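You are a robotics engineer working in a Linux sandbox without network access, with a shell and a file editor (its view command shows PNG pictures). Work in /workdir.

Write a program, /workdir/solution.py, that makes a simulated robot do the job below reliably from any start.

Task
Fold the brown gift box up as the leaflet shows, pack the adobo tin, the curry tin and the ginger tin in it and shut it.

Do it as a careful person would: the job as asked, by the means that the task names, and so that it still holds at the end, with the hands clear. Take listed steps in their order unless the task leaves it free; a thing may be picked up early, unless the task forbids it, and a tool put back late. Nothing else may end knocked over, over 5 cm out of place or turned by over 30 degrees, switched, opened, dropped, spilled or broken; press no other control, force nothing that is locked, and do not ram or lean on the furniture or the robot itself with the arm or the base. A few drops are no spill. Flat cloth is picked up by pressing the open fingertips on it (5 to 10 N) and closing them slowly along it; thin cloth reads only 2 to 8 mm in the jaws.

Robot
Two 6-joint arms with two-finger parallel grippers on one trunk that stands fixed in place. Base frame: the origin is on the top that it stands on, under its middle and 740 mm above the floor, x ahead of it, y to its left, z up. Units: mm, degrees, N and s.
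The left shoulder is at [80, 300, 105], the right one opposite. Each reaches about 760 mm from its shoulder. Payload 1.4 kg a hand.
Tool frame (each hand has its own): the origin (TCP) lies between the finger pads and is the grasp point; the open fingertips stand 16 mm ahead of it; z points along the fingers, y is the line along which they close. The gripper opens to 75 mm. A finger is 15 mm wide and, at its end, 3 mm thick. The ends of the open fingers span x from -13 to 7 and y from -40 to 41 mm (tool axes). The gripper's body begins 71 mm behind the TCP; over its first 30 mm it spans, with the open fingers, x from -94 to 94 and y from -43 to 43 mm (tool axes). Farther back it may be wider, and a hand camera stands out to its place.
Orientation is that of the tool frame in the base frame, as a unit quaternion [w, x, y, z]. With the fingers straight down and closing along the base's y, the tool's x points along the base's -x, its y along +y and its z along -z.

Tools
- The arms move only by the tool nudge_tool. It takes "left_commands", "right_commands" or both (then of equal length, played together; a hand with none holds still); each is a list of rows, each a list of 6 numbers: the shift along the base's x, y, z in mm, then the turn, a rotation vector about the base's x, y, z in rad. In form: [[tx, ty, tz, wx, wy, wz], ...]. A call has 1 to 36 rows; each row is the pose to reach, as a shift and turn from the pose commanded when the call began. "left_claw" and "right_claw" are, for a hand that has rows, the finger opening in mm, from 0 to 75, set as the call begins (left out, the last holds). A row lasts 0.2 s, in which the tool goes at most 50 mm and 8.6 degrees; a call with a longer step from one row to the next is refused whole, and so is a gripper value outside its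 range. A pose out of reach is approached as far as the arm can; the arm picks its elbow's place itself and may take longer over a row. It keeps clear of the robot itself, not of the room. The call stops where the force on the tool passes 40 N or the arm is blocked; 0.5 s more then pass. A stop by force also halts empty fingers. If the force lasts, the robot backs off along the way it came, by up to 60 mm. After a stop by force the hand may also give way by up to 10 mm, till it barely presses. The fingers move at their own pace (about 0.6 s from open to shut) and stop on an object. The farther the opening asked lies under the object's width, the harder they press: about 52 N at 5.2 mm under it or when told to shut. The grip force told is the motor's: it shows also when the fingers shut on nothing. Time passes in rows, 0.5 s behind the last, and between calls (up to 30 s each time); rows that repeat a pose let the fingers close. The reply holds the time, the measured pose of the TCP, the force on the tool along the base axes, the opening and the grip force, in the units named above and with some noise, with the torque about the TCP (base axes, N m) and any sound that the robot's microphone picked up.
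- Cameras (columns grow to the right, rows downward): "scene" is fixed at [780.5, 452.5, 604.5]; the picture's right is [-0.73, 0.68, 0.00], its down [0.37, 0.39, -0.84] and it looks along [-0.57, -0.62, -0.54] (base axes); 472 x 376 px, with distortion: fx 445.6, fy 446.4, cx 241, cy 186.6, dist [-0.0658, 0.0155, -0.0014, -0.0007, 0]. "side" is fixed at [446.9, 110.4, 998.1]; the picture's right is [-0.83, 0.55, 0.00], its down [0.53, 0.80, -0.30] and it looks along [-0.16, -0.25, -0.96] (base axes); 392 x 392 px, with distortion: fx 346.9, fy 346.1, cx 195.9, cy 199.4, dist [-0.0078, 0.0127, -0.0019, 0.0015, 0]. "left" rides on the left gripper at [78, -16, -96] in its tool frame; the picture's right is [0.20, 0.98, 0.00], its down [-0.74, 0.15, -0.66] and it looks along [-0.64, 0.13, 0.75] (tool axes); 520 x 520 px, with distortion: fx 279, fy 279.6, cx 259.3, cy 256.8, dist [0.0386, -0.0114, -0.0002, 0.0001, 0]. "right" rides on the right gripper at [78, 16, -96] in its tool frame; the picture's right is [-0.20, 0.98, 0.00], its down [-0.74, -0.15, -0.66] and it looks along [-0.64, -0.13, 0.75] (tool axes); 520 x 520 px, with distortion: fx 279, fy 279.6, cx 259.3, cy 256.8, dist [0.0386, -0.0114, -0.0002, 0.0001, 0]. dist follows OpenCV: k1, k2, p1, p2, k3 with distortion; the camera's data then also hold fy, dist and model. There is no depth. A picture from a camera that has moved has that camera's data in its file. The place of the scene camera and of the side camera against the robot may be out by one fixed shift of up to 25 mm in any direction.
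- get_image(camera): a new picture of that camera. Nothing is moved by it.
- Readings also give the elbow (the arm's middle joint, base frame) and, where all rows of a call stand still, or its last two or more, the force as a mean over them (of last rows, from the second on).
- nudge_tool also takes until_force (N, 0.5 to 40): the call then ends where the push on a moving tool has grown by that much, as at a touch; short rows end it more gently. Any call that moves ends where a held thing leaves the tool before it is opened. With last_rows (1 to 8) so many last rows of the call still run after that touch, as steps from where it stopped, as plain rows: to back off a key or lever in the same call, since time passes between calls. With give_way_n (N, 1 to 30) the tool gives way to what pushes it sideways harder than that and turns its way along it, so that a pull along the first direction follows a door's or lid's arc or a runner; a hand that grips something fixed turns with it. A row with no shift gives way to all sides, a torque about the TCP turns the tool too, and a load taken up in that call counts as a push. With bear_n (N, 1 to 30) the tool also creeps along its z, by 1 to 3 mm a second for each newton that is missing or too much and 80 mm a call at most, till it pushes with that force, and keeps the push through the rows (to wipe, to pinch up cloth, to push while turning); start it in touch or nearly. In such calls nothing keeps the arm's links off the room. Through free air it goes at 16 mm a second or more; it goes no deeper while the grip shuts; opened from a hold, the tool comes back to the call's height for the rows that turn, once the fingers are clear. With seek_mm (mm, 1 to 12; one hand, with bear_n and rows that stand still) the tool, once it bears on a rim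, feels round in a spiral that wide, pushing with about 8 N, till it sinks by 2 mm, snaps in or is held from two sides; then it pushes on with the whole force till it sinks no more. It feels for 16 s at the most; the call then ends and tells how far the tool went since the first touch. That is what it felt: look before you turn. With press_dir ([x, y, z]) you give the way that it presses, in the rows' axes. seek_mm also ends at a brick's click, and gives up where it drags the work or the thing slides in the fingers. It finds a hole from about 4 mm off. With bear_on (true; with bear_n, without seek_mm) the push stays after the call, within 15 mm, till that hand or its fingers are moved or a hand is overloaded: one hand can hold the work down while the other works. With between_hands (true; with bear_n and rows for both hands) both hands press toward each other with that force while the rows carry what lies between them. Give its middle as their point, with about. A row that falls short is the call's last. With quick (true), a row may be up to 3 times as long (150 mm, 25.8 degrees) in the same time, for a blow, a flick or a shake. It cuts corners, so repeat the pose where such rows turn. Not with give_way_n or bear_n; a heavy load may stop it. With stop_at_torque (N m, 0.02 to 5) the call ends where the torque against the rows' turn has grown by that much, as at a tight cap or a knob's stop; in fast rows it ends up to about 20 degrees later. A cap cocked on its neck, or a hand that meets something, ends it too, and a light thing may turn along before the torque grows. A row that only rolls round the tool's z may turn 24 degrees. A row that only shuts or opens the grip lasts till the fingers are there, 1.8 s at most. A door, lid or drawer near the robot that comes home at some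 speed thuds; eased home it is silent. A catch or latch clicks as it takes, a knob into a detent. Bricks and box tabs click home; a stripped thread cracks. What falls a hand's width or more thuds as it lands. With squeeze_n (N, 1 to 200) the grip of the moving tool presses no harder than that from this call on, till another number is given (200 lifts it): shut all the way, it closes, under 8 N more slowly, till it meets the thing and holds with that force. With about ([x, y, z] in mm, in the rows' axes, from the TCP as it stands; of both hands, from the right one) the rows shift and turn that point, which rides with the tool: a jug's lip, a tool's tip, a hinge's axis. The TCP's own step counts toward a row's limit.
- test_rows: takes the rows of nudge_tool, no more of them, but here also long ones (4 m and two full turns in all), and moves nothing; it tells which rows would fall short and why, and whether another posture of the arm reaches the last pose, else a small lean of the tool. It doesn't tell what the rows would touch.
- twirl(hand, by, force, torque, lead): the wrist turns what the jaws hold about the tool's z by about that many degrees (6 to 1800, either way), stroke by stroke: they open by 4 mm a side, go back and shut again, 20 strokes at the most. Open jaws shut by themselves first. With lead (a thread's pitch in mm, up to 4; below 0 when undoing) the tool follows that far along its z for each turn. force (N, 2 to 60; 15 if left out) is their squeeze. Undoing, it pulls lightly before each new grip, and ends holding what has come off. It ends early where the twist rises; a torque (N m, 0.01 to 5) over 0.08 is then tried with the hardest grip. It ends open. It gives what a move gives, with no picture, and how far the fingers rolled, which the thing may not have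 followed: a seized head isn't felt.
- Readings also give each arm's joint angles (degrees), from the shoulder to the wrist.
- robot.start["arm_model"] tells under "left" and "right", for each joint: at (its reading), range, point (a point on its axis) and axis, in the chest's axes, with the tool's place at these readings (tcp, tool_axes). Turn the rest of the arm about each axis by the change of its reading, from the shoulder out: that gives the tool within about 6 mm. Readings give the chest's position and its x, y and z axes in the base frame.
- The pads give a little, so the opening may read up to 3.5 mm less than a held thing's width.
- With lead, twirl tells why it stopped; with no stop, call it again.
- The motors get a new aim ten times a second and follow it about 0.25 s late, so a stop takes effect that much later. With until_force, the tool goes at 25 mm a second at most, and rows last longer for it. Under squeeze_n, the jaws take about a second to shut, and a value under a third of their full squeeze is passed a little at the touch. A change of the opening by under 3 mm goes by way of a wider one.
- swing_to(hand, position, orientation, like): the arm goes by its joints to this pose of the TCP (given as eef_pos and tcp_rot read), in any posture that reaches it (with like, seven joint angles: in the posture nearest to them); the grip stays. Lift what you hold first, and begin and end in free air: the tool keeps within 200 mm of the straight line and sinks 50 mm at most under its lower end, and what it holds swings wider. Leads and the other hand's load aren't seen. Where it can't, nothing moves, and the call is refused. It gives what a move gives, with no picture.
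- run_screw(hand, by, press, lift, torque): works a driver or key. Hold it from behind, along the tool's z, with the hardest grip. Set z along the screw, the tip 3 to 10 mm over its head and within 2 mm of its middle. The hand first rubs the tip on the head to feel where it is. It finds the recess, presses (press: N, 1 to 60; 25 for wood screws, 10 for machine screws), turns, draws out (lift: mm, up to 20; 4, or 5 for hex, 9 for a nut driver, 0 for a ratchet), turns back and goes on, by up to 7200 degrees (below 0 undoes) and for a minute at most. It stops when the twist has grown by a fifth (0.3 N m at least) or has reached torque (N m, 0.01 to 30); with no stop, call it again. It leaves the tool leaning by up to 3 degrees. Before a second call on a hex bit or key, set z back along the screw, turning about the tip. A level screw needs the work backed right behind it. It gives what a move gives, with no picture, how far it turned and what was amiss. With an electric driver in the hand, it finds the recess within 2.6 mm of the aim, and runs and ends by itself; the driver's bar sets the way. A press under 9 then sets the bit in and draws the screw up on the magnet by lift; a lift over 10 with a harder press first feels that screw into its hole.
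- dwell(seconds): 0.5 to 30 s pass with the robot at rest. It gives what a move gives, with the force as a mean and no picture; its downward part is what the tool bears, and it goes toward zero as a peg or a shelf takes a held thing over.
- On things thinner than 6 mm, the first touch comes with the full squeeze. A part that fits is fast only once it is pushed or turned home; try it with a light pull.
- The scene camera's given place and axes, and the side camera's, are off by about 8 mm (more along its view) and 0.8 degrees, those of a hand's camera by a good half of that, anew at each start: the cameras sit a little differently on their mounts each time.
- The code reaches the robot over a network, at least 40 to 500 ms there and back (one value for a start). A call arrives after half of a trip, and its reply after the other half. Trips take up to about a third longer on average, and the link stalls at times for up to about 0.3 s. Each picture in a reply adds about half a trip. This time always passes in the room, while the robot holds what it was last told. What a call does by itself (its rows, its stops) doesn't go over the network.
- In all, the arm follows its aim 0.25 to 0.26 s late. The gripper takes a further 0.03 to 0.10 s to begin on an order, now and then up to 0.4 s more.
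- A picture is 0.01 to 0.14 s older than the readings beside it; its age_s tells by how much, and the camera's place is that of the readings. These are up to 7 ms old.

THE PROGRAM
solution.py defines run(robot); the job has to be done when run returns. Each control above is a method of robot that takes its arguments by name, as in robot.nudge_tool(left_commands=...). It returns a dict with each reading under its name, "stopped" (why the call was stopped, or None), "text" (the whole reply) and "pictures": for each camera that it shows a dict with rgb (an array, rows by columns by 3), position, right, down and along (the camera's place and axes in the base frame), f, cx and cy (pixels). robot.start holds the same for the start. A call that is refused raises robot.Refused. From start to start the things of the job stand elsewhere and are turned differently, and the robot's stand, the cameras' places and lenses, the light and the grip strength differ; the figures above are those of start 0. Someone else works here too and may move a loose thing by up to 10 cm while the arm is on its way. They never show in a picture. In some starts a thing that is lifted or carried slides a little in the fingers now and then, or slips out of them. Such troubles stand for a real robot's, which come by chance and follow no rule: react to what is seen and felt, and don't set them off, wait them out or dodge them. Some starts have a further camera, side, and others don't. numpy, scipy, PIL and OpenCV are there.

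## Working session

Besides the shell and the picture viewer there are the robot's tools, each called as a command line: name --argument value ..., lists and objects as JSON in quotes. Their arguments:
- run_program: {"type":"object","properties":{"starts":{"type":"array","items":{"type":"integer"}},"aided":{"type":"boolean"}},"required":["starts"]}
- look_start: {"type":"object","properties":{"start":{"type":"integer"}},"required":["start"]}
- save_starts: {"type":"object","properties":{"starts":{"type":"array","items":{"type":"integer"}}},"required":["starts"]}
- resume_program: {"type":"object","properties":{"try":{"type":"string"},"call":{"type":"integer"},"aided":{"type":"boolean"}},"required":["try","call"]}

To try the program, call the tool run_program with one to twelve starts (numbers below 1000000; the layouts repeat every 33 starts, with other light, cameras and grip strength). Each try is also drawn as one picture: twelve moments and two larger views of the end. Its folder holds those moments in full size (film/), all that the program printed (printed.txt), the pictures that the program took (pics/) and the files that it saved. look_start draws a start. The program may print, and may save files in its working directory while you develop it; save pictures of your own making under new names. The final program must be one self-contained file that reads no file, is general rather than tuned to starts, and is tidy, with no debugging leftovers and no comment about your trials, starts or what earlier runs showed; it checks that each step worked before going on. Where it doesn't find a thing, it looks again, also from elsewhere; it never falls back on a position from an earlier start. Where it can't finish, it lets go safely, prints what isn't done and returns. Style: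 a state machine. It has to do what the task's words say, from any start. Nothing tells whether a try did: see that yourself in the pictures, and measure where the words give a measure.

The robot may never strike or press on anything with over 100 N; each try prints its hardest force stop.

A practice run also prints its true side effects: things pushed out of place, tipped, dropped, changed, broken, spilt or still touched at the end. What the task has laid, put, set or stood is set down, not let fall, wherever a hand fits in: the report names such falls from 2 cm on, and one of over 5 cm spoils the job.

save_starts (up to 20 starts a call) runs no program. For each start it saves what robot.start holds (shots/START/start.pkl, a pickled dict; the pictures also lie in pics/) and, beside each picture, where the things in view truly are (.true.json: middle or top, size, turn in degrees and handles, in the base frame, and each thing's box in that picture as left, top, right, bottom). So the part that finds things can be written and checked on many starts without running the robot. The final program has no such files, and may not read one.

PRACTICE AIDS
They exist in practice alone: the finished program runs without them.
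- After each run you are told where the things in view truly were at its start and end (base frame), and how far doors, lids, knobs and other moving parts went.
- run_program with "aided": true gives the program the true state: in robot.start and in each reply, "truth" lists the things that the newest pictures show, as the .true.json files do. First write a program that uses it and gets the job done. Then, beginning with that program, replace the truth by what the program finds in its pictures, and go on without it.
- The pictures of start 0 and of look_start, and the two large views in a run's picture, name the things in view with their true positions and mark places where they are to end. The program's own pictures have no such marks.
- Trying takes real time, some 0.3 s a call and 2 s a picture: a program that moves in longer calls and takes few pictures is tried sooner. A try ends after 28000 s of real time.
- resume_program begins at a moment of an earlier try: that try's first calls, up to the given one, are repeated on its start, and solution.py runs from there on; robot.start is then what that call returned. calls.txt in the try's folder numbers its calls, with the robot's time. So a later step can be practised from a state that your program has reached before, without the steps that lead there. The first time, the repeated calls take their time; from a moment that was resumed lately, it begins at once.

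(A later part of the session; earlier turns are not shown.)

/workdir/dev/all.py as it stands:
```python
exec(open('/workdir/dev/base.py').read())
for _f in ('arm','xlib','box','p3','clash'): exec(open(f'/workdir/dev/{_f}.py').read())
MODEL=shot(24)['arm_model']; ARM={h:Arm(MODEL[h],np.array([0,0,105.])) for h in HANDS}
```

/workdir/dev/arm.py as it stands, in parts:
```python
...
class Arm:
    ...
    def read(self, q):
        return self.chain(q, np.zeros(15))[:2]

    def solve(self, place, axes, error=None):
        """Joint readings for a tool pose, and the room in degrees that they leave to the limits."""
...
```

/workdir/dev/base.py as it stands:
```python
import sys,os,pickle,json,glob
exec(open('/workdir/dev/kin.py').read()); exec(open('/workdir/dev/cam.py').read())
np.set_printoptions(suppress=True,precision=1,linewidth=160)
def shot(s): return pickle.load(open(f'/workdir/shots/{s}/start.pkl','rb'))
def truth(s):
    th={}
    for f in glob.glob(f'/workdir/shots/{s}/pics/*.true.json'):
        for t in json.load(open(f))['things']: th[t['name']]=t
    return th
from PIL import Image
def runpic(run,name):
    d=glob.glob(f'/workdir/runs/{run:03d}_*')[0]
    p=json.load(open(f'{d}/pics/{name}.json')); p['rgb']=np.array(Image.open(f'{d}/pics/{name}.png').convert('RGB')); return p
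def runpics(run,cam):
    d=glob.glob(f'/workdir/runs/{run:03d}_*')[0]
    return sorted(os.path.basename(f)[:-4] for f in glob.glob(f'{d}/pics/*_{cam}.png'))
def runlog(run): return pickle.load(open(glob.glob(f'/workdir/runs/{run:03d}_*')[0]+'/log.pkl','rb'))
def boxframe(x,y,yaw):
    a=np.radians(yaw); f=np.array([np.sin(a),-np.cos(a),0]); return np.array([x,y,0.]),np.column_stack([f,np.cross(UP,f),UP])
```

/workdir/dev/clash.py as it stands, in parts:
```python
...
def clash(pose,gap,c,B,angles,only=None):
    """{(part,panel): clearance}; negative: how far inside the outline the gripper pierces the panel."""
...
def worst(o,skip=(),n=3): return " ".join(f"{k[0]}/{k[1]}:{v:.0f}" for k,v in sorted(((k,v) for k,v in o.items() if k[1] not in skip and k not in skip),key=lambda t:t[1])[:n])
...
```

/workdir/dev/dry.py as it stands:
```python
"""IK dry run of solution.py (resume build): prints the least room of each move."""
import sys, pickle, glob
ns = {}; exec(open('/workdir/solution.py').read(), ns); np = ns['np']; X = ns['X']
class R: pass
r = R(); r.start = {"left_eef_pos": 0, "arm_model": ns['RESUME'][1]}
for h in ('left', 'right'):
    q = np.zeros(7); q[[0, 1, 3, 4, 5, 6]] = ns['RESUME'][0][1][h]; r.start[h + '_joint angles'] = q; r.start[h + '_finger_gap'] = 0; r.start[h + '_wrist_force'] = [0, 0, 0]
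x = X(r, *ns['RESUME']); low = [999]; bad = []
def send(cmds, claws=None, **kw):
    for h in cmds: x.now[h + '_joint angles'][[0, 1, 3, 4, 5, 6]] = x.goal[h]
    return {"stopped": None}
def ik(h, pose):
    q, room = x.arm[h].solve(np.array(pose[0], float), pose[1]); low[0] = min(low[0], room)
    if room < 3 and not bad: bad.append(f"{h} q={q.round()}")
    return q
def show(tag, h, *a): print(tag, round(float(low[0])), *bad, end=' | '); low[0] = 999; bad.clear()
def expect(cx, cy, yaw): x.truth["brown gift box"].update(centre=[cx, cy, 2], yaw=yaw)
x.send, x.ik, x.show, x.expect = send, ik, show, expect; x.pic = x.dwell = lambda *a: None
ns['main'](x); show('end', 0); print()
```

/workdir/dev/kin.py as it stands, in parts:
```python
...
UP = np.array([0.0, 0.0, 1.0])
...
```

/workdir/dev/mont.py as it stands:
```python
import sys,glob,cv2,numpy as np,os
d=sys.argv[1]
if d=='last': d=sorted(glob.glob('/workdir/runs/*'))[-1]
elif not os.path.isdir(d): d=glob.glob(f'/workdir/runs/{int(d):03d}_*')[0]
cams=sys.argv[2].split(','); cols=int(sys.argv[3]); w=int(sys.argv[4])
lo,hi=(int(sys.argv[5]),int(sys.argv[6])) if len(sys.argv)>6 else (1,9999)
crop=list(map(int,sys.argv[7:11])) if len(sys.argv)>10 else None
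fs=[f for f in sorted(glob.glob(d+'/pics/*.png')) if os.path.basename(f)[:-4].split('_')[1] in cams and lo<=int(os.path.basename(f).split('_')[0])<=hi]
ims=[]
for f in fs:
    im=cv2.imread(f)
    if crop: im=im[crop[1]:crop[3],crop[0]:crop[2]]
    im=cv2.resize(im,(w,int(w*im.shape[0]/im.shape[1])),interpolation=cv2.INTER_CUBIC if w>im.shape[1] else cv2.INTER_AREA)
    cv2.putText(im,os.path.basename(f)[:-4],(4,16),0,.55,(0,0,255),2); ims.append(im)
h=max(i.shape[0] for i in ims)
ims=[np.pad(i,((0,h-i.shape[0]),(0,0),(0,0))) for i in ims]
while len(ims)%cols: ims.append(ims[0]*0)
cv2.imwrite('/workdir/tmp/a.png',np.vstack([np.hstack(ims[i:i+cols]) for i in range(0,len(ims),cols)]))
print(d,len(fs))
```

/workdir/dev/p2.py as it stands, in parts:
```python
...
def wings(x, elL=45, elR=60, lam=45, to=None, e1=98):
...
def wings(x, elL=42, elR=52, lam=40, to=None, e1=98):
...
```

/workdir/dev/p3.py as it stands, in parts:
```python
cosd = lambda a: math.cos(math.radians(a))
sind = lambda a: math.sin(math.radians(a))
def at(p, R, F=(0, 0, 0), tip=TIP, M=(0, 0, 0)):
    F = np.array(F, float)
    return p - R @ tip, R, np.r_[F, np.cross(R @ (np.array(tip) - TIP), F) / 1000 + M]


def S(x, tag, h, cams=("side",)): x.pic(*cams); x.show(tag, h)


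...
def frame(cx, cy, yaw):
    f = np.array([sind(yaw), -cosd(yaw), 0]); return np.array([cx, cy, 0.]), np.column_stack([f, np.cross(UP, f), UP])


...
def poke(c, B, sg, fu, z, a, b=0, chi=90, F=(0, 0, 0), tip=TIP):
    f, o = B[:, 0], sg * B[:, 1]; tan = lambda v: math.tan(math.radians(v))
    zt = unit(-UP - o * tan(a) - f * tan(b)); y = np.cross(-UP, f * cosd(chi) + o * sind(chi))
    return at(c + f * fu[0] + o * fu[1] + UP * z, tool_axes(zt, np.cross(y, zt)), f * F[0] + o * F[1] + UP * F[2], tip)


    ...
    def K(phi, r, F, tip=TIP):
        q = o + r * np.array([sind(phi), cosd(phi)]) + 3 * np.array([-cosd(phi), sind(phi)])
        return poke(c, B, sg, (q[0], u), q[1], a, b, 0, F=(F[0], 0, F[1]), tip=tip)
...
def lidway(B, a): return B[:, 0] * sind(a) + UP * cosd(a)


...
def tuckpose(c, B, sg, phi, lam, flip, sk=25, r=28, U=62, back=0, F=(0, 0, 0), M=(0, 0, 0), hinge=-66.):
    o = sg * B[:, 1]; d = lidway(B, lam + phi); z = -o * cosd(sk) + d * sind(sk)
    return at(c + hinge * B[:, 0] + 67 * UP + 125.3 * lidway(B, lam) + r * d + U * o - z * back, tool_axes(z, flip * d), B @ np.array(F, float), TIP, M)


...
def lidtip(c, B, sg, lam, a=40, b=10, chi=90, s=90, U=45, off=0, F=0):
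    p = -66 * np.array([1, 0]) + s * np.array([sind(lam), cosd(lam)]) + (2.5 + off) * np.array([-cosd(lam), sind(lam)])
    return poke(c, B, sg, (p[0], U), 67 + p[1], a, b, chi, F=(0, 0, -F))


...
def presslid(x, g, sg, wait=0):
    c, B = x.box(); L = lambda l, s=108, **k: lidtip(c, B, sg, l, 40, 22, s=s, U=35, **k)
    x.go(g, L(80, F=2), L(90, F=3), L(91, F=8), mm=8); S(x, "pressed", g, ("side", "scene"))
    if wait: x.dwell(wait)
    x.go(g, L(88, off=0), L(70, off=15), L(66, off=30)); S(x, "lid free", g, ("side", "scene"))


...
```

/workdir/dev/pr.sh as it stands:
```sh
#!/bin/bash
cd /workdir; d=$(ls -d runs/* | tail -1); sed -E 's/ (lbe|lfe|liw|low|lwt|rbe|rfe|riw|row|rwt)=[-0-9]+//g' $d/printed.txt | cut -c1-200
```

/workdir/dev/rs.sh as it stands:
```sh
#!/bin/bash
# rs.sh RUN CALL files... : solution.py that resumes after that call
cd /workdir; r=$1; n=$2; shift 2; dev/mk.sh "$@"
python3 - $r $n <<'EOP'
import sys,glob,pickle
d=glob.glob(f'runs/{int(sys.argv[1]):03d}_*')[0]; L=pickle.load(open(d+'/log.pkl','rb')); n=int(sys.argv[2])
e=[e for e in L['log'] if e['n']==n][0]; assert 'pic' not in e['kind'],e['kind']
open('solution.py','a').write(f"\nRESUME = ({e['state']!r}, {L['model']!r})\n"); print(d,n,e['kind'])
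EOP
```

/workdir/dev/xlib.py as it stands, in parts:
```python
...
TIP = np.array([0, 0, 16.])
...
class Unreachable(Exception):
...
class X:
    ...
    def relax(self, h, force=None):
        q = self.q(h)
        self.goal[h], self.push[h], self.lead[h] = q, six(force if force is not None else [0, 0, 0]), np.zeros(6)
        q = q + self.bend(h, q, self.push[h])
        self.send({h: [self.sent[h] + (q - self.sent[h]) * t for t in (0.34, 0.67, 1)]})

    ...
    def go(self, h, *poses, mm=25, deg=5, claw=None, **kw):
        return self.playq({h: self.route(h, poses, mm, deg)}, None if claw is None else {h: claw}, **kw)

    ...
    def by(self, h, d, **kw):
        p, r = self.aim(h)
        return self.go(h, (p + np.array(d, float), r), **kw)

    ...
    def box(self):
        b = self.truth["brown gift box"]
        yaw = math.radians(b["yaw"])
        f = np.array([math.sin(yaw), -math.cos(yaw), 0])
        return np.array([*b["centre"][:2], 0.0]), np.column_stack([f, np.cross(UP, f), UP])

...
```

resume_program --try "076_start24" --call 357 --aided true

```text
start 24: the program ran to its end; ended at 765 s after 29 calls; force stops 0; side effects: none; picture: runs/080_start24/film.png
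truly, at the start (base frame, mm): brown gift box middle [325.0, 6.0, 2.0], turned 112.0 degrees; adobo tin middle [277.0, 308.0, 17.0], turned 20.0 degrees; brown gift box inside top [321.0, 4.0, 3.0], turned 112.0 degrees; curry tin middle [234.0, 385.0, 17.0], turned 29.0 degrees; ginger tin middle [192.0, 462.0, 17.0], turned 38.0 degrees; brown gift box left inner wall middle [401.0, -187.0, 2.0], turned to 0.0 degrees (shut 90.0, open 0.0); brown gift box left wall top middle [388.0, -154.0, 2.0], turned to 0.0 degrees (shut 90.0, open 0.0); brown gift box left outer wall middle [375.0, -121.0, 2.0], turned to 0.0 degrees (shut 90.0, open 0.0); brown gift box left back ear middle [284.0, -149.0, 2.0], turned to 0.0 degrees (shut 90.0, open 0.0); brown gift box left front ear middle [461.0, -79.0, 2.0], turned to -0.0 degrees (shut 90.0, open 0.0); white tin board middle [234.0, 385.0, 4.0], turned 29.0 degrees; brown gift box left lid wing middle [189.0, -173.0, 2.0], turned to 0.0 degrees (shut 90.0, open 0.0); brown gift box back wall middle [235.0, -30.0, 2.0], turned to -0.0 degrees (shut 90.0, open 0.0); brown gift box front wall middle [414.0, 41.0, 2.0], turned to 0.0 degrees (shut 90.0, open 0.0); brown gift box lid middle [147.0, -65.0, 2.0], turned to -0.0 degrees (shut 90.0, open 0.0); brown gift box tuck flap middle [62.0, -99.0, 2.0], turned to -0.0 degrees (shut 90.0, open 0.0)
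truly, at the end (base frame, mm): brown gift box middle [363.0, -156.0, 2.0], turned -98.0 degrees; adobo tin middle [327.0, -200.0, 12.0], turned -136.0 degrees; brown gift box inside top [367.0, -156.0, 3.0], turned -98.0 degrees; curry tin middle [359.0, -150.0, 12.0], turned -157.0 degrees; ginger tin middle [337.0, -97.0, 12.0], turned -160.0 degrees; brown gift box left wall top middle [376.0, -56.0, 67.0], turned to 85.3 degrees (shut 90.0, open 0.0); brown gift box right wall top middle [349.0, -255.0, 67.0], turned to 88.3 degrees (shut 90.0, open 0.0); brown gift box left front ear middle [338.0, -51.0, 35.0], turned to 89.5 degrees (shut 90.0, open 0.0); brown gift box right front ear middle [311.0, -250.0, 35.0], turned to 89.5 degrees (shut 90.0, open 0.0); brown gift box right outer wall middle [349.0, -258.0, 34.0], turned to 89.5 degrees (shut 90.0, open 0.0); brown gift box left outer wall middle [377.0, -53.0, 34.0], turned to 89.6 degrees (shut 90.0, open 0.0); brown gift box left inner wall middle [376.0, -60.0, 35.0], turned to 94.0 degrees (shut 90.0, open 0.0); brown gift box right inner wall middle [350.0, -251.0, 35.0], turned to 91.0 degrees (shut 90.0, open 0.0); brown gift box left back ear middle [414.0, -62.0, 35.0], turned to 89.5 degrees (shut 90.0, open 0.0); brown gift box right lid wing middle [401.0, -266.0, 131.0], turned to 58.9 degrees (shut 90.0, open 0.0); brown gift box left lid wing middle [429.0, -60.0, 131.0], turned to 61.3 degrees (shut 90.0, open 0.0)
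truly, parts that move: brown gift box left inner wall turns from 90 (shut) to 0 (open) degrees: 0 at the start, 0 to 94 on the way, 94 at the end; brown gift box left wall top turns from 90 (shut) to 0 (open) degrees: 0 at the start, 0 to 85.3 on the way, 85.3 at the end; brown gift box left outer wall turns from 90 (shut) to 0 (open) degrees: 0 at the start, 0 to 89.6 on the way, 89.6 at the end; brown gift box left back ear turns from 90 (shut) to 0 (open) degrees: 0 at the start, 0 to 89.5 on the way, 89.5 at the end; brown gift box left front ear turns from 90 (shut) to 0 (open) degrees: -0 at the start, -0 to 89.5 on the way, 89.5 at the end; brown gift box left lid wing turns from 90 (shut) to 0 (open) degrees: 0 at the start, 0 to 110.8 on the way, 61.3 at the end; brown gift box back wall turns from 90 (shut) to 0 (open) degrees: -0 at the start, -0 to -0 on the way, -0 at the end; brown gift box front wall turns from 90 (shut) to 0 (open) degrees: 0 at the start, 0 to 84.3 on the way, 84.3 at the end
362 at wings l tip=[ -63.6 -127.8  144.9] err=[ 2.7 -1.8 -5.8] rot=[-1. -1.  0.] gap=70 box 305,-149,2 y-91 t0 bw=85 fw=84 lbe=90 lfe=90 liw=94 llw=1 low=90 lwt=85 l=1 rbe=90 rfe=90 riw=91 row=90 rwt=88 tf=56
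365 folded l tip=[-26.2 -79.3 156.1] err=[2.8 7.2 2.4] rot=[ 1. -0. -2.] gap=2 box 362,-163,8 y-108 t3 bw=85 fw=84 lbe=90 lfe=90 liw=94 llw=106 low=90 lwt=85 l=6 rbe=90 rfe=90 riw=91 rlw=69 row=90 rwt=88 tf=42
367 folded l tip=[ -32.3 -102.5  147.6] err=[-4.3 -8.3 -6.1] rot=[-2.  1.  1.] gap=2 box 362,-139,2 y-91 t0 bw=85 fw=84 lbe=90 lfe=90 liw=94 llw=72 low=90 lwt=85 l=7 rbe=90 rfe=90 riw=91 rlw=107 row=90 rwt=88 tf=43
369 folded l tip=[ -43.  -114.5  147.8] err=[ 3.4 -0.9 -5.6] rot=[-2.  0. -1.] gap=2 box 353,-156,2 y-97 t0 bw=85 fw=84 lbe=90 lfe=90 liw=94 llw=56 low=90 lwt=85 l=4 rbe=90 rfe=90 riw=91 rlw=62 row=90 rwt=88 tf=43
372 wings off l tip=[ -11.3 -139.6  191.3] err=[-1.7  0.1  7.5] rot=[ 0.  1. -0.] gap=22 box 352,-156,2 y-97 t0 bw=85 fw=84 lbe=90 lfe=90 liw=94 llw=56 low=90 lwt=85 l=1 rbe=90 rfe=90 riw=91 rlw=57 row=90 rwt=88 tf=43
377 squeezed l tip=[-32.8 -78.8 153.1] err=[ 3.9  3.7 -2.9] rot=[ 1. -0. -1.] gap=0 box 353,-155,2 y-97 t0 bw=85 fw=84 lbe=90 lfe=90 liw=94 llw=111 low=90 lwt=85 l=1 rbe=90 rfe=90 riw=91 rlw=105 row=90 rwt=88 tf=43
380 35 l tip=[ 19.6 -73.6 115.2] err=[ 5.   7.7 -0.4] rot=[ 1. -1. -1.] gap=0 box 353,-154,2 y-98 t0 bw=85 fw=84 lbe=90 lfe=90 liw=94 llw=77 low=90 lwt=85 l=1 rbe=90 rfe=90 riw=91 rlw=71 row=90 rwt=88 tf=43
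383 lowered l tip=[ 37.8 -77.2  87.7] err=[-0.3  8.5  8.3] rot=[ 2.  1. -1.] gap=0 box 363,-156,2 y-98 t0 bw=85 fw=84 lbe=90 lfe=90 liw=94 llw=74 low=90 lwt=85 l=1 rbe=90 rfe=90 riw=91 rlw=67 row=90 rwt=88 tf=43
386 released l tip=[  38.9 -123.2   76.5] err=[-0.3  0.7 -2.2] rot=[-0. -0.  0.] gap=0 box 363,-156,2 y-98 t0 bw=85 fw=84 lbe=90 lfe=90 liw=94 llw=61 low=90 lwt=85 l=1 rbe=90 rfe=90 riw=91 rlw=59 row=90 rwt=88 tf=43
```

```bash
cd /workdir; python3 dev/mont.py last side,scene 4 400 374 384
```

```text
Traceback (most recent call last):
  File "/workdir/dev/mont.py", line 15, in <module>
    h=max(i.shape[0] for i in ims)
ValueError: max() iterable argument is empty
```

View /workdir/tmp/a.png

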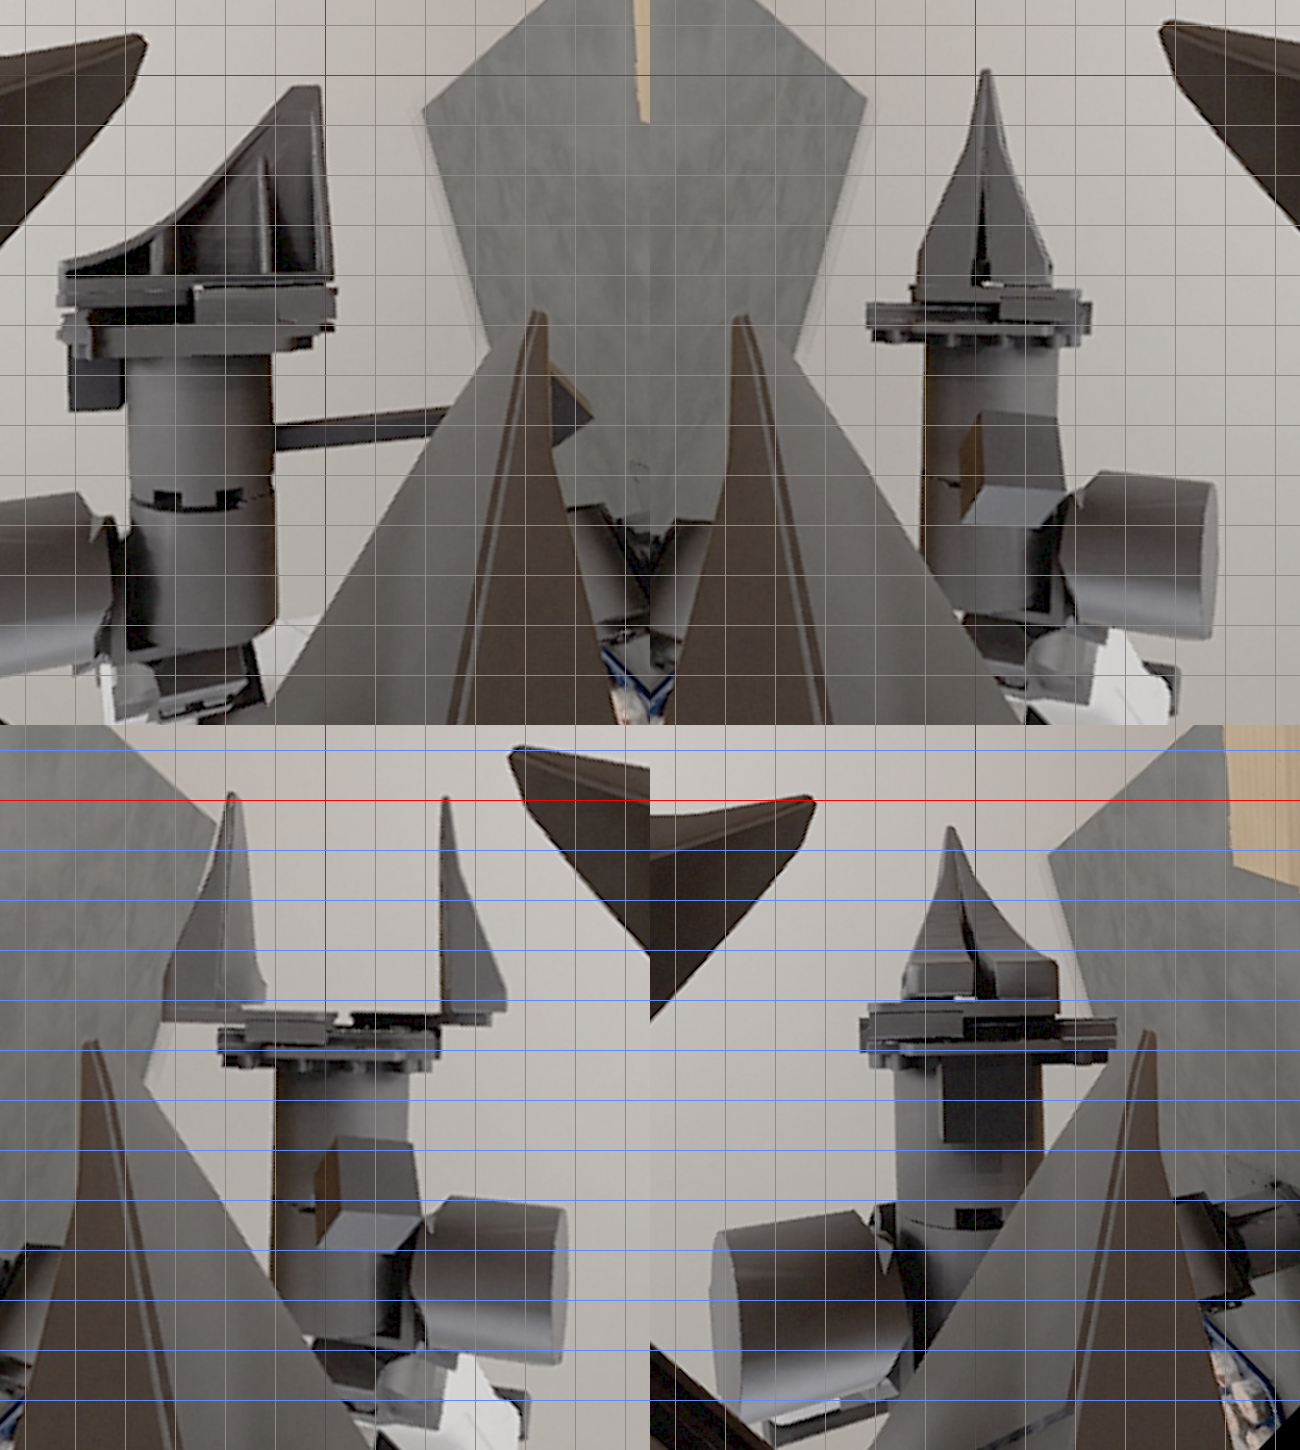

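```bash
cd /workdir; ls runs/080_start24/pics | grep png | tr '\n' ' '; python3 dev/mont.py last side,scene 4 380 17 28
```

```text
421_side.png 425_side.png 428_side.png 430_side.png 432_side.png 435_side.png 439_side.png 440_scene.png 442_side.png 443_scene.png 445_side.png 446_scene.png 448_side.png 449_scene.png Traceback (most recent call last):
  File "/workdir/dev/mont.py", line 15, in <module>
    h=max(i.shape[0] for i in ims)
ValueError: max() iterable argument is empty
```

View /workdir/tmp/a.png

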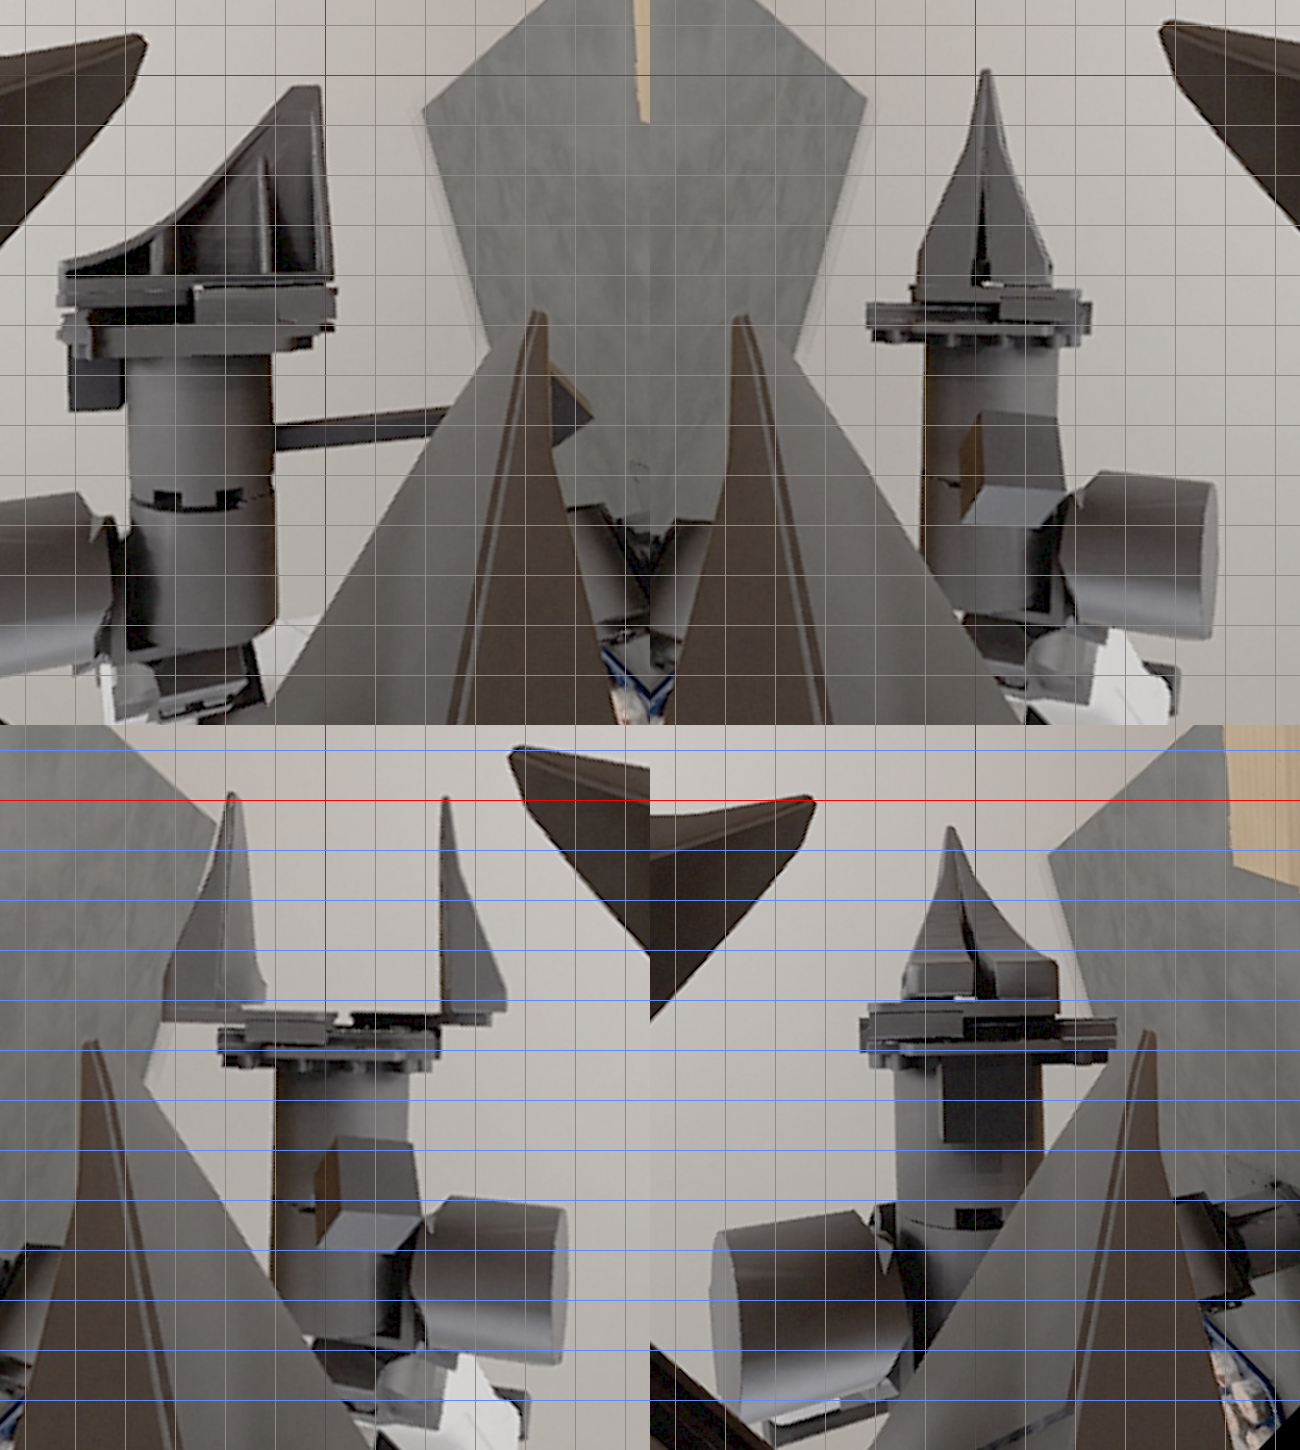

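```bash
cd /workdir; sed -i '1a import os; os.system("rm -f /workdir/tmp/a.png")' dev/mont.py; python3 dev/mont.py last side,scene 2 520 439 443
```

```text
/workdir/runs/080_start24 4
```

View /workdir/tmp/a.png

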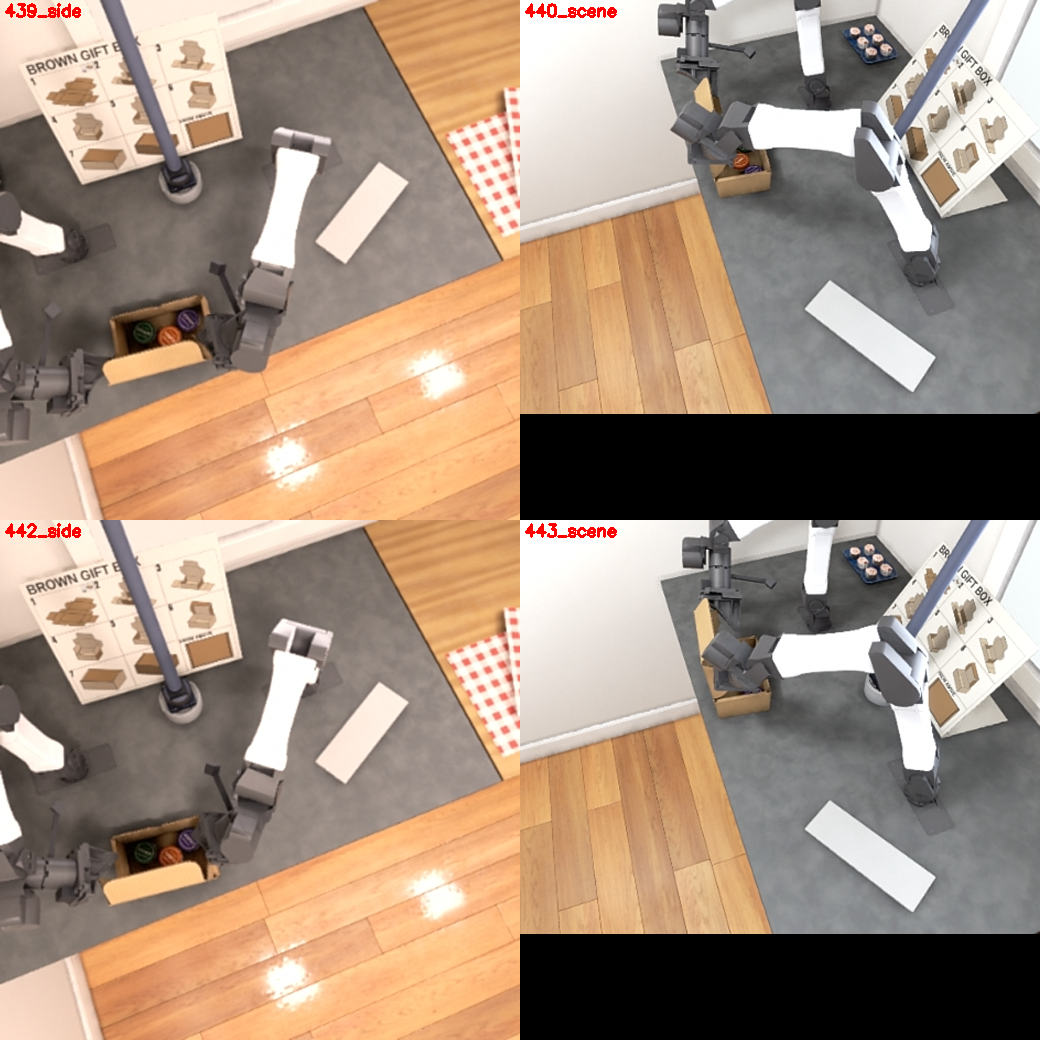

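```bash
cd /workdir
python3 - <<'E'
import ast
src=open('/workdir/dev/p2.py').read()
print([ast.get_source_segment(src,n) for n in ast.parse(src).body if isinstance(n,ast.FunctionDef) and n.name=='tuck'][-1])
E
cat dev/e40.py dev/e41.py; for r in 074 075; do sed -E 's/ (lbe|lfe|liw|low|lwt|rbe|rfe|riw|row|rwt)=[-0-9]+//g' runs/${r}_start24/printed.txt | cut -c1-170; done; sed -n 392,397p runs/074_start24/calls.txt
```

```text
def tuck(x, h, g, sg, lam0=70, p0=17, sk=13):
    c, B = x.box(); K = lambda l, **k: lidtip(c, B, -sg, l, 42, 10, s=42, U=55, **k)
    x.go(g, K(70, off=25), K(70, F=1), mm=12); S(x, "holder", g, ("side", "scene", g))
    c, B = x.box()
    T = lambda phi, lam, **k: tuckpose(c, B, sg, phi, lam, 1, sk, **{"r": 33, "U": 68, **k})
    R = T(p0, lam0)[1]; tip = T(0, lam0); tip = tip[0] + tip[1] @ TIP; o = sg * B[:, 1]
    x.go(h, poke(c, B, sg, (70, 160), 120, 55, 55, -40), at(tip + o * 55, R), claw=50); x.go(h, at(tip, R)); S(x, "at flap", h, ("side", "scene", h))
    x.go(h, T(p0 / 2, lam0)[:1] + (R,), claw=0, squeeze_n=200, mm=6, hold=4); S(x, "flap grip", h, ("side", "scene"))
    def two(seq, F, **k):
        a = [[T(p, l, M=(0, .13, 0), F=(0, 0, F * .33)) for p, l in seq], [K(l, F=F) for p, l in seq]]
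        x.both(*a[::1 if h == "left" else -1], mm=40, deg=9, **k)
    two([(p0, 70)] * 3, 7); S(x, "loaded", h); x.show("", g)
    two(list(zip(np.linspace(p0, 110, 20), np.maximum(58, np.linspace(70, 45, 20))))[1:], 7); S(x, "flap bent", h, ("side", "scene", h)); x.show("", g)
    two([(108, 61), (105, 64), (103, 67), (101, 69), (99, 71)], 7); S(x, "flap in", h, ("side", "scene", h))
    x.go(g, K(72, F=4)); x.go(h, T(93, 71), claw=12); x.go(h, T(93, 71, back=60), mm=10); S(x, "flap free", h, ("side", "scene", h))
    if x.truth["brown gift box"]["tilt"] > 10: raise Unreachable("tipped")
    x.go(g, K(72, off=30)); S(x, "unheld", g); c, B = x.box()
    x.go(g, lidtip(c, B, -sg, 68, 40, 22, s=108, U=35, off=20), lidtip(c, B, -sg, 72, 40, 22, s=108, U=35)); presslid(x, g, -sg)
def main(x):
    x.pic("side"); N = "right"; F = "left"
    x.go(F, (*x.aim(F), -UP * 5))
    unwing(x, N, 1); S(x, "N off", N); c, B = x.box()
    x.go(N, poke(c, B, 1, (-10, 135), 145, 5, 50, 0), poke(c, B, 1, (-15, 110), 180, 30, 25, 45), claw=0); S(x, "N via", N)
    L = lambda l, s, **k: lidtip(c, B, 1, l, 40, 22, s=s, U=35, **k)
    x.go(N, L(44, 135, off=25), L(45, 135, F=1.5), mm=12); S(x, "N on", N, ("side", "scene"))
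    unwing(x, F, -1); S(x, "F off", F, ("side", "scene")); c, B = x.box()
    x.go(N, L(52, 121, F=3), mm=6); S(x, "52", N, ("side", "scene"))
    x.go(N, L(60, 110, F=3), mm=6); S(x, "60", N, ("side", "scene", F))
    if x.truth["lid"]["now"] < 50: return
    tuck(x, F, N, -1, lam0=lidangle(x))
    x.dwell(20); S(x, "later", F, ("side", "scene", F))
def main(x):
    x.pic("side"); N = "right"; F = "left"; c, B = x.box()
    tuck(x, F, N, -1)
    x.dwell(20); S(x, "later", F, ("side", "scene", F))
392 pressed r tip=[60.5 40.4 68.9] err=[2.4 0.6 1.3] rot=[ 0. -1. -1.] gap=0 box 385,-137,2 y-91 t0 bw=91 fw=84 llw=89 l=89 rlw=89 tf=-7
396 lid free r tip=[ 35.1  38.3 136.4] err=[-0.5 -2.2 -4.2] rot=[ 0. -0. -0.] gap=0 box 385,-137,2 y-91 t0 bw=91 fw=84 llw=89 l=70 rlw=89 tf=-3
401 holder r tip=[-16.9 102.7  68.7] err=[0.4 1.3 0.7] rot=[ 1. -0. -0.] gap=0 box 386,-133,2 y-90 t0 bw=91 fw=84 llw=89 l=70 rlw=89 tf=-3
406 at flap l tip=[ 84.8 -68.  119.8] err=[ 0.5 -0.   0.2] rot=[0. 0. 0.] gap=50 box 387,-133,2 y-90 t0 bw=91 fw=84 llw=88 l=66 rlw=88 tf=-3
409 flap grip l tip=[101.8 -67.9 109.7] err=[-4.6 -1.1 -1.5] rot=[-0. -1.  2.] gap=2 box 397,-146,11 y-98 t9 bw=91 fw=84 llw=89 l=66 rlw=89 tf=4
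413 flap bent l tip=[133.5 -81.9  79.7] err=[  7.7  -6.3 -21.5] rot=[-3. -6.  1.] gap=2 box 462,-145,134 y-92 t87 bw=91 fw=84 llw=88 l=62 rlw=88 tf=10
417 flap in l tip=[131.8 -81.8  55.8] err=[  8.9  -7.1 -19.5] rot=[-3. -6.  1.] gap=2 box 448,-144,116 y-92 t89 bw=91 fw=84 llw=88 l=62 rlw=88 tf=10
422 flap free l tip=[139.5 -79.   83.9] err=[ 0.1 -1.  -5.1] rot=[-0. -1.  1.] gap=12 box 457,-101,88 y-97 t74 bw=91 fw=84 llw=88 l=62 rlw=88 tf=6
424 unheld r tip=[ 51.4 149.9 135.4] err=[-0.8  0.4  0.4] rot=[ 0. -0. -0.] gap=0 box 456,-101,89 y-97 t74 bw=91 fw=84 llw=88 l=62 rlw=88 tf=6
   !! 426 ['heard: thud, thud, thud']
428 pressed r tip=[ 50.8 243.9  31.5] err=[  6.2  29.2 -36.2] rot=[ 9. -2. -2.] gap=0 box 628,39,-675 y-131 t84 bw=91 fw=84 llw=88 l=61 rlw=88 tf=5
431 lid free r tip=[ 32.9 197.9 138.4] err=[ 0.8  1.9 -2.2] rot=[ 0.  0. -0.] gap=0 box 628,39,-675 y-131 t84 bw=91 fw=84 llw=88 l=61 rlw=88 tf=5
435 later l tip=[202.1 229.8  82.6] err=[ 5.7 -1.3 -6.4] rot=[ 1. -2.  1.] gap=12 box 628,39,-675 y-131 t84 bw=91 fw=84 llw=88 l=61 rlw=88 tf=5
399 holder r tip=[-32.1  55.7  84.4] err=[-4.8  0.7  0.7] rot=[ 1.  1. -0.] gap=0 box 385,-137,2 y-91 t0 bw=91 fw=84 llw=89 l=71 rlw=89 tf=-3
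404 at flap l tip=[ 85.7 -73.7 122. ] err=[ 3.2 -0.2  0.8] rot=[ 0.  1. -1.] gap=50 box 386,-141,2 y-90 t0 bw=91 fw=84 llw=89 l=71 rlw=89 tf=-3
407 flap grip l tip=[ 87.3 -72.2 113.2] err=[ 0.8  0.2 -2.7] rot=[-0. -1. -0.] gap=2 box 386,-143,3 y-92 t1 bw=91 fw=84 llw=89 l=68 rlw=89 tf=16
409 loaded l tip=[ 87.  -72.2 113.3] err=[-0.1  0.3  1.7] rot=[-1. -3. -0.] gap=2 box 386,-143,3 y-92 t1 bw=91 fw=84 llw=89 l=68 rlw=89 tf=14
409  r tip=[-36.7  49.6  81.7] err=[-9.5  1.1 -2. ] rot=[ 1.  2. -0.] gap=0 box 386,-143,3 y-92 t1 bw=91 fw=84 llw=89 l=68 rlw=89 tf=14
413 flap bent l tip=[ 68.  -69.1  86.6] err=[ 19.4  -2.5 -14.5] rot=[ -2. -10.  -1.] gap=2 box 383,-138,10 y-94 t5 bw=91 fw=86 llw=89 l=72 rlw=89 tf=82
413  r tip=[-39.9  58.   84.1] err=[-3.4  5.9 -7.2] rot=[ 2.  0. -1.] gap=0 box 383,-138,10 y-94 t5 bw=91 fw=86 llw=89 l=72 rlw=89 tf=82
417 flap in l tip=[ 69.  -71.8  78.6] err=[11.4 -4.7  3.3] rot=[ 0. -8. -1.] gap=2 box 382,-138,8 y-93 t3 bw=91 fw=88 llw=89 l=71 rlw=89 tf=85
423 flap free l tip=[ 71.7 -78.2  83. ] err=[ 3.9 -1.2 -6.1] rot=[-1. -2.  0.] gap=12 box 393,-90,4 y-93 t2 bw=91 fw=89 llw=89 l=69 rlw=89 tf=71
425 unheld r tip=[-32.3 101.6 116.6] err=[0.2 0.6 5.8] rot=[ 0.  1. -0.] gap=0 box 393,-90,4 y-93 t2 bw=91 fw=89 llw=89 l=69 rlw=89 tf=71
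429 pressed r tip=[17.8 30.8 88.7] err=[-23.   -8.1  21.1] rot=[-2.  6. -1.] gap=0 box 390,-86,3 y-93 t1 bw=91 fw=89 llw=89 l=75 rlw=89 tf=62
432 lid free r tip=[ 18.5  38.1 136.5] err=[ 0.3 -0.9 -4.2] rot=[ 0. -0. -0.] gap=0 box 390,-86,4 y-93 t1 bw=91 fw=89 llw=89 l=75 rlw=89 tf=63
436 later l tip=[ 73.2 -79.   77.7] err=[  8.6  -4.8 -11.3] rot=[-1. -3.  1.] gap=13 box 390,-87,3 y-93 t1 bw=91 fw=89 llw=89 l=73 rlw=89 tf=65
392 769.1 s get_image
393 779.8 s dwell
394 782.3 s nudge_tool
395 782.5 s get_image
396 782.8 s get_image
397 787.9 s nudge_tool
```

```bash
cd /workdir; cat >> dev/p3.py <<'E'


def walltop(x, g, sg, f=-35, down=9):
    c, B = x.box(); K = lambda u, z, F=0: poke(c, B, sg, (f, u), z, 25, 15, 0, F=(0, 0, -F))
    x.go(g, K(125, 120), K(110, 76), claw=0); x.go(g, K(96, 73), mm=6); x.go(g, K(97, 68, 2), K(97, 68, down), mm=6); S(x, "holder", g)


def tuck(x, h, g, sg, lam0=70, p0=17, sk=15, r=30):
    walltop(x, g, -sg); c, B = x.box(); o = sg * B[:, 1]
    def T(phi, lam, P=0, M=0, out=0, **k):
        p, R, F = tuckpose(c, B, sg, phi, lam, 1, sk, **{"r": r, "U": 68, "F": (-P * cosd(lam), 0, P * sind(lam)), "M": B[:, 1] * M, **k})
        return p + out * lidway(B, lam + phi - 90), R, F
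    R = T(p0, lam0)[1]; tip = T(0, lam0); tip = tip[0] + tip[1] @ TIP
    x.go(h, poke(c, B, sg, (70, 160), 120, 55, 55, -40), at(tip + o * 55, R), claw=50); x.go(h, at(tip, R)); S(x, "at flap", h)
    tip = T(p0, lam0 - 3); tip = tip[0] + tip[1] @ TIP
    x.go(h, at(tip, R), claw=0, squeeze_n=200, mm=6, hold=4); S(x, "flap grip", h)
    x.go(h, T(28, 60, 1.4, .12), T(40, 55, 1.4, .13)); S(x, "lifted", h)
    x.go(h, *[T(p, 55, 1.4, .13 + (p - 50) * .0013) for p in np.linspace(50, 108, 7)]); S(x, "flap bent", h, ("side", "scene", h))
    if x.truth["brown gift box"]["tilt"] > 8: raise Unreachable("tipped")
    x.go(h, *[T(p, l, .3, .19) for p, l in ((108, 60), (106, 65), (103, 69), (101, 72))], mm=8); S(x, "flap in", h, ("side", "scene", h))
    x.go(h, T(92, 72, out=6), claw=18); x.go(h, T(92, 72, out=6, back=60), mm=10); S(x, "flap free", h, ("side", "scene", h))
    x.relax(g); x.by(g, UP * 70 - o * 15); S(x, "unheld", g); c, B = x.box()
    x.go(g, lidtip(c, B, -sg, 68, 40, 22, s=108, U=35, off=20), lidtip(c, B, -sg, 72, 40, 22, s=108, U=35)); presslid(x, g, -sg)
E
cat > tmp/c1.py <<'E'
exec(open('/workdir/dev/all.py').read())
c,B=frame(0,0,90)
for sk,r in ((15,30),(22,30)):
    for p,lam,gap in ((17,70,3),(40,55,3),(80,55,3),(108,55,3),(106,65,3),(101,72,3),(92,72,18)):
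        A=dict(SIDES,front=84,back=90,lid=lam,flap=p); A['wing+']=A['wing-']=89
        P=tuckpose(c,B,-1,p,lam,1,sk,r=r,U=68); P=(P[0]+(6 if gap>5 else 0)*lidway(B,lam+p-90),P[1])
        print(sk,p,lam,worst(clash(P,gap,c,B,A),('flap',),3))
E
python3 tmp/c1.py; dev/rs.sh 74 394 dev/p3.py dev/e41.py; python3 dev/dry.py
```

```text
15 17 70 f+/wing-:-7 f+/lid:-5 f-/lid:-0
15 40 55 f+/lid:-5 f+/wing-:-4 f-/lid:1
15 80 55 f+/lid:-8 f+/wing-:-3 f-/lid:0
15 108 55 f+/lid:-9 f+/wing-:-6 f-/lid:-1
15 106 65 f+/lid:-9 f+/wing-:-5 f-/lid:-1
15 101 72 f+/lid:-9 f+/wing-:-5 f-/lid:-1
15 92 72 f+/lid:-10 f+/wing-:-5 cam/table:5
22 17 70 f+/lid:-9 f+/wing-:-8 f-/lid:-0
22 40 55 f+/lid:-10 f+/wing-:-5 f-/lid:1
22 80 55 f+/lid:-9 f+/wing-:-4 f-/lid:0
22 108 55 f+/lid:-10 f+/wing-:-6 f-/lid:-1
22 106 65 f+/lid:-9 f+/wing-:-5 f-/lid:-1
22 101 72 f+/lid:-9 f+/wing-:-5 f-/lid:-1
22 92 72 f+/lid:-10 f+/wing-:-6 f+/top-:9
runs/074_start24 394 nudge
holder 27 | at flap 3 left q=[ 24.  34. 130. -85.   8. 102.] | flap grip 12 | lifted 12 | flap bent 13 | flap in 30 | flap free 23 | unheld 24 | pressed 26 | lid free 39 | later 999 | end 999 | 
```

```bash
cd /workdir; cat > tmp/c1.py <<'E'
exec(open('/workdir/dev/all.py').read())
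for h,sg in (("left",-1),("right",1)):
 for flip in (-1,1):
  for st in ((362,-150,253),(362,-150,275),(320,-170,280),(340,-150,235)):
    c,B=frame(*st); out=[]
    for sk in (-45,-30,-15,0,15):
        ok=[a for a in range(30,181,5) if ARM[h].solve(*tuckpose(c,B,sg,a-33,33,flip,sk,r=36,U=68)[:2])[1]>8]
        out.append(f"{sk}:{ok[0]}-{ok[-1]}{'*' if len(ok)!=(ok[-1]-ok[0])/5+1 else ''}" if ok else f"{sk}:-")
    print(h,flip,st,*out)
c,B=frame(0,0,90)
for flip in (-1,1):
 for sk in (-45,-30,-15):
    row=[]
    for p,lam in ((0,45),(60,33),(95,33),(108,33)):
        A=dict(SIDES,front=84,back=90,lid=lam,flap=p); A['wing+']=A['wing-']=89
        row.append(worst(clash(tuckpose(c,B,-1,p,lam,flip,sk,r=36,U=68),3,c,B,A),('flap',),1))
    print(flip,sk,*row)
E
python3 tmp/c1.py
```

```text
left -1 (362, -150, 253) -45:30-95 -30:30-95 -15:30-100 0:30-105 15:-
left -1 (362, -150, 275) -45:30-95 -30:30-95 -15:30-100 0:30-105 15:55-100
left -1 (320, -170, 280) -45:30-95 -30:30-100 -15:30-100 0:30-105 15:30-105
left -1 (340, -150, 235) -45:30-95 -30:30-95 -15:30-95 0:- 15:-
left 1 (362, -150, 253) -45:30-95 -30:30-100 -15:50-115 0:75-180 15:135-180
left 1 (362, -150, 275) -45:70-95 -30:65-100 -15:70-115 0:75-180 15:80-180
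left 1 (320, -170, 280) -45:75-95 -30:70-100 -15:70-115 0:75-180 15:75-180
left 1 (340, -150, 235) -45:30-100 -30:30-100 -15:30-60 0:- 15:-
right -1 (362, -150, 253) -45:30-75 -30:30-75 -15:30-75 0:- 15:155-180
right -1 (362, -150, 275) -45:30-80 -30:- -15:- 0:- 15:-
right -1 (320, -170, 280) -45:- -30:- -15:- 0:- 15:-
right -1 (340, -150, 235) -45:30-80 -30:30-75 -15:30-55 0:30-45 15:-
right 1 (362, -150, 253) -45:30-75 -30:30-75 -15:30-55 0:- 15:160-180
right 1 (362, -150, 275) -45:30-90 -30:40-65 -15:- 0:- 15:-
right 1 (320, -170, 280) -45:40-75 -30:- -15:- 0:- 15:-
right 1 (340, -150, 235) -45:- -30:55-60 -15:- 0:- 15:130-180
-1 -45 f-/lid:31 f-/lid:28 plate/front:1 plate/front:-27
-1 -30 f-/lid:30 f-/lid:27 f-/wing-:8 f-/front:-17
-1 -15 f-/lid:29 f-/wing-:26 f-/wing-:6 f-/wing-:-3
1 -45 f+/lid:31 f+/wing-:27 f+/wing-:7 cam/table:-11
1 -30 f+/lid:26 f+/wing-:21 f+/wing-:5 f+/wing-:-4
1 -15 f+/lid:17 f+/wing-:13 f+/wing-:3 f+/wing-:-3
```

```bash
cd /workdir; sed -i 's/def tuck(x, h, g, sg, lam0=70, p0=17, sk=15, r=30)/def tuck(x, h, g, sg, lam0=70, p0=17, sk=12, r=40)/; s/\*\*{"r": r, "U": 68, "F"/**{"r": r, "U": 76, "F"/; s/((108, 60), (106, 65), (103, 69), (101, 72))/((106, 60), (105, 64), (103, 67), (101, 69))/; s/x.go(h, T(92, 72, out=6), claw=18); x.go(h, T(92, 72, out=6, back=60), mm=10)/x.go(h, T(94, 69, out=7), claw=20); x.go(h, T(94, 68, out=7, back=60), mm=10)/' dev/p3.py
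sed -i 's/for sk,r in ((15,30),(22,30))/for sk,r in ((12,40),)/' tmp/c1.py; cat > tmp/c1.py <<'E'
exec(open('/workdir/dev/all.py').read())
c,B=frame(0,0,90)
for sk,r,U in ((12,40,76),):
    for p,lam,gap in ((0,70,50),(17,70,3),(40,55,3),(80,55,3),(108,55,3),(105,64,3),(101,69,3),(94,69,20)):
        A=dict(SIDES,front=84,back=90,lid=lam,flap=p); A['wing+']=A['wing-']=89
        P=tuckpose(c,B,-1,p,lam,1,sk,r=r,U=U); P=(P[0]+(7 if gap==20 else 0)*lidway(B,lam+p-90),P[1])
        print(sk,p,lam,worst(clash(P,gap,c,B,A),('flap',),3))
E
python3 tmp/c1.py; dev/rs.sh 74 394 dev/p3.py dev/e41.py; python3 dev/dry.py
```

```text
12 0 70 f+/outer-:5 f+/top-:5 f+/front ear-:9
12 17 70 f+/lid:6 f-/lid:7 f+/wing-:9
12 40 55 f+/lid:6 f+/wing-:6 f-/lid:7
12 80 55 f+/wing-:2 f-/lid:6 f+/lid:6
12 108 55 f+/wing-:-3 f+/lid:5 f-/wing-:5
12 105 64 f+/wing-:-3 cam/table:4 f+/lid:5
12 101 69 cam/table:-6 f+/wing-:-2 f+/top-:-2
12 94 69 cam/table:-5 f+/wing-:-2 f+/top-:-2
runs/074_start24 394 nudge
holder 27 | at flap 5 | flap grip 11 | lifted 15 | flap bent 15 | flap in 28 | flap free 20 | unheld 24 | pressed 26 | lid free 39 | later 999 | end 999 | 
```

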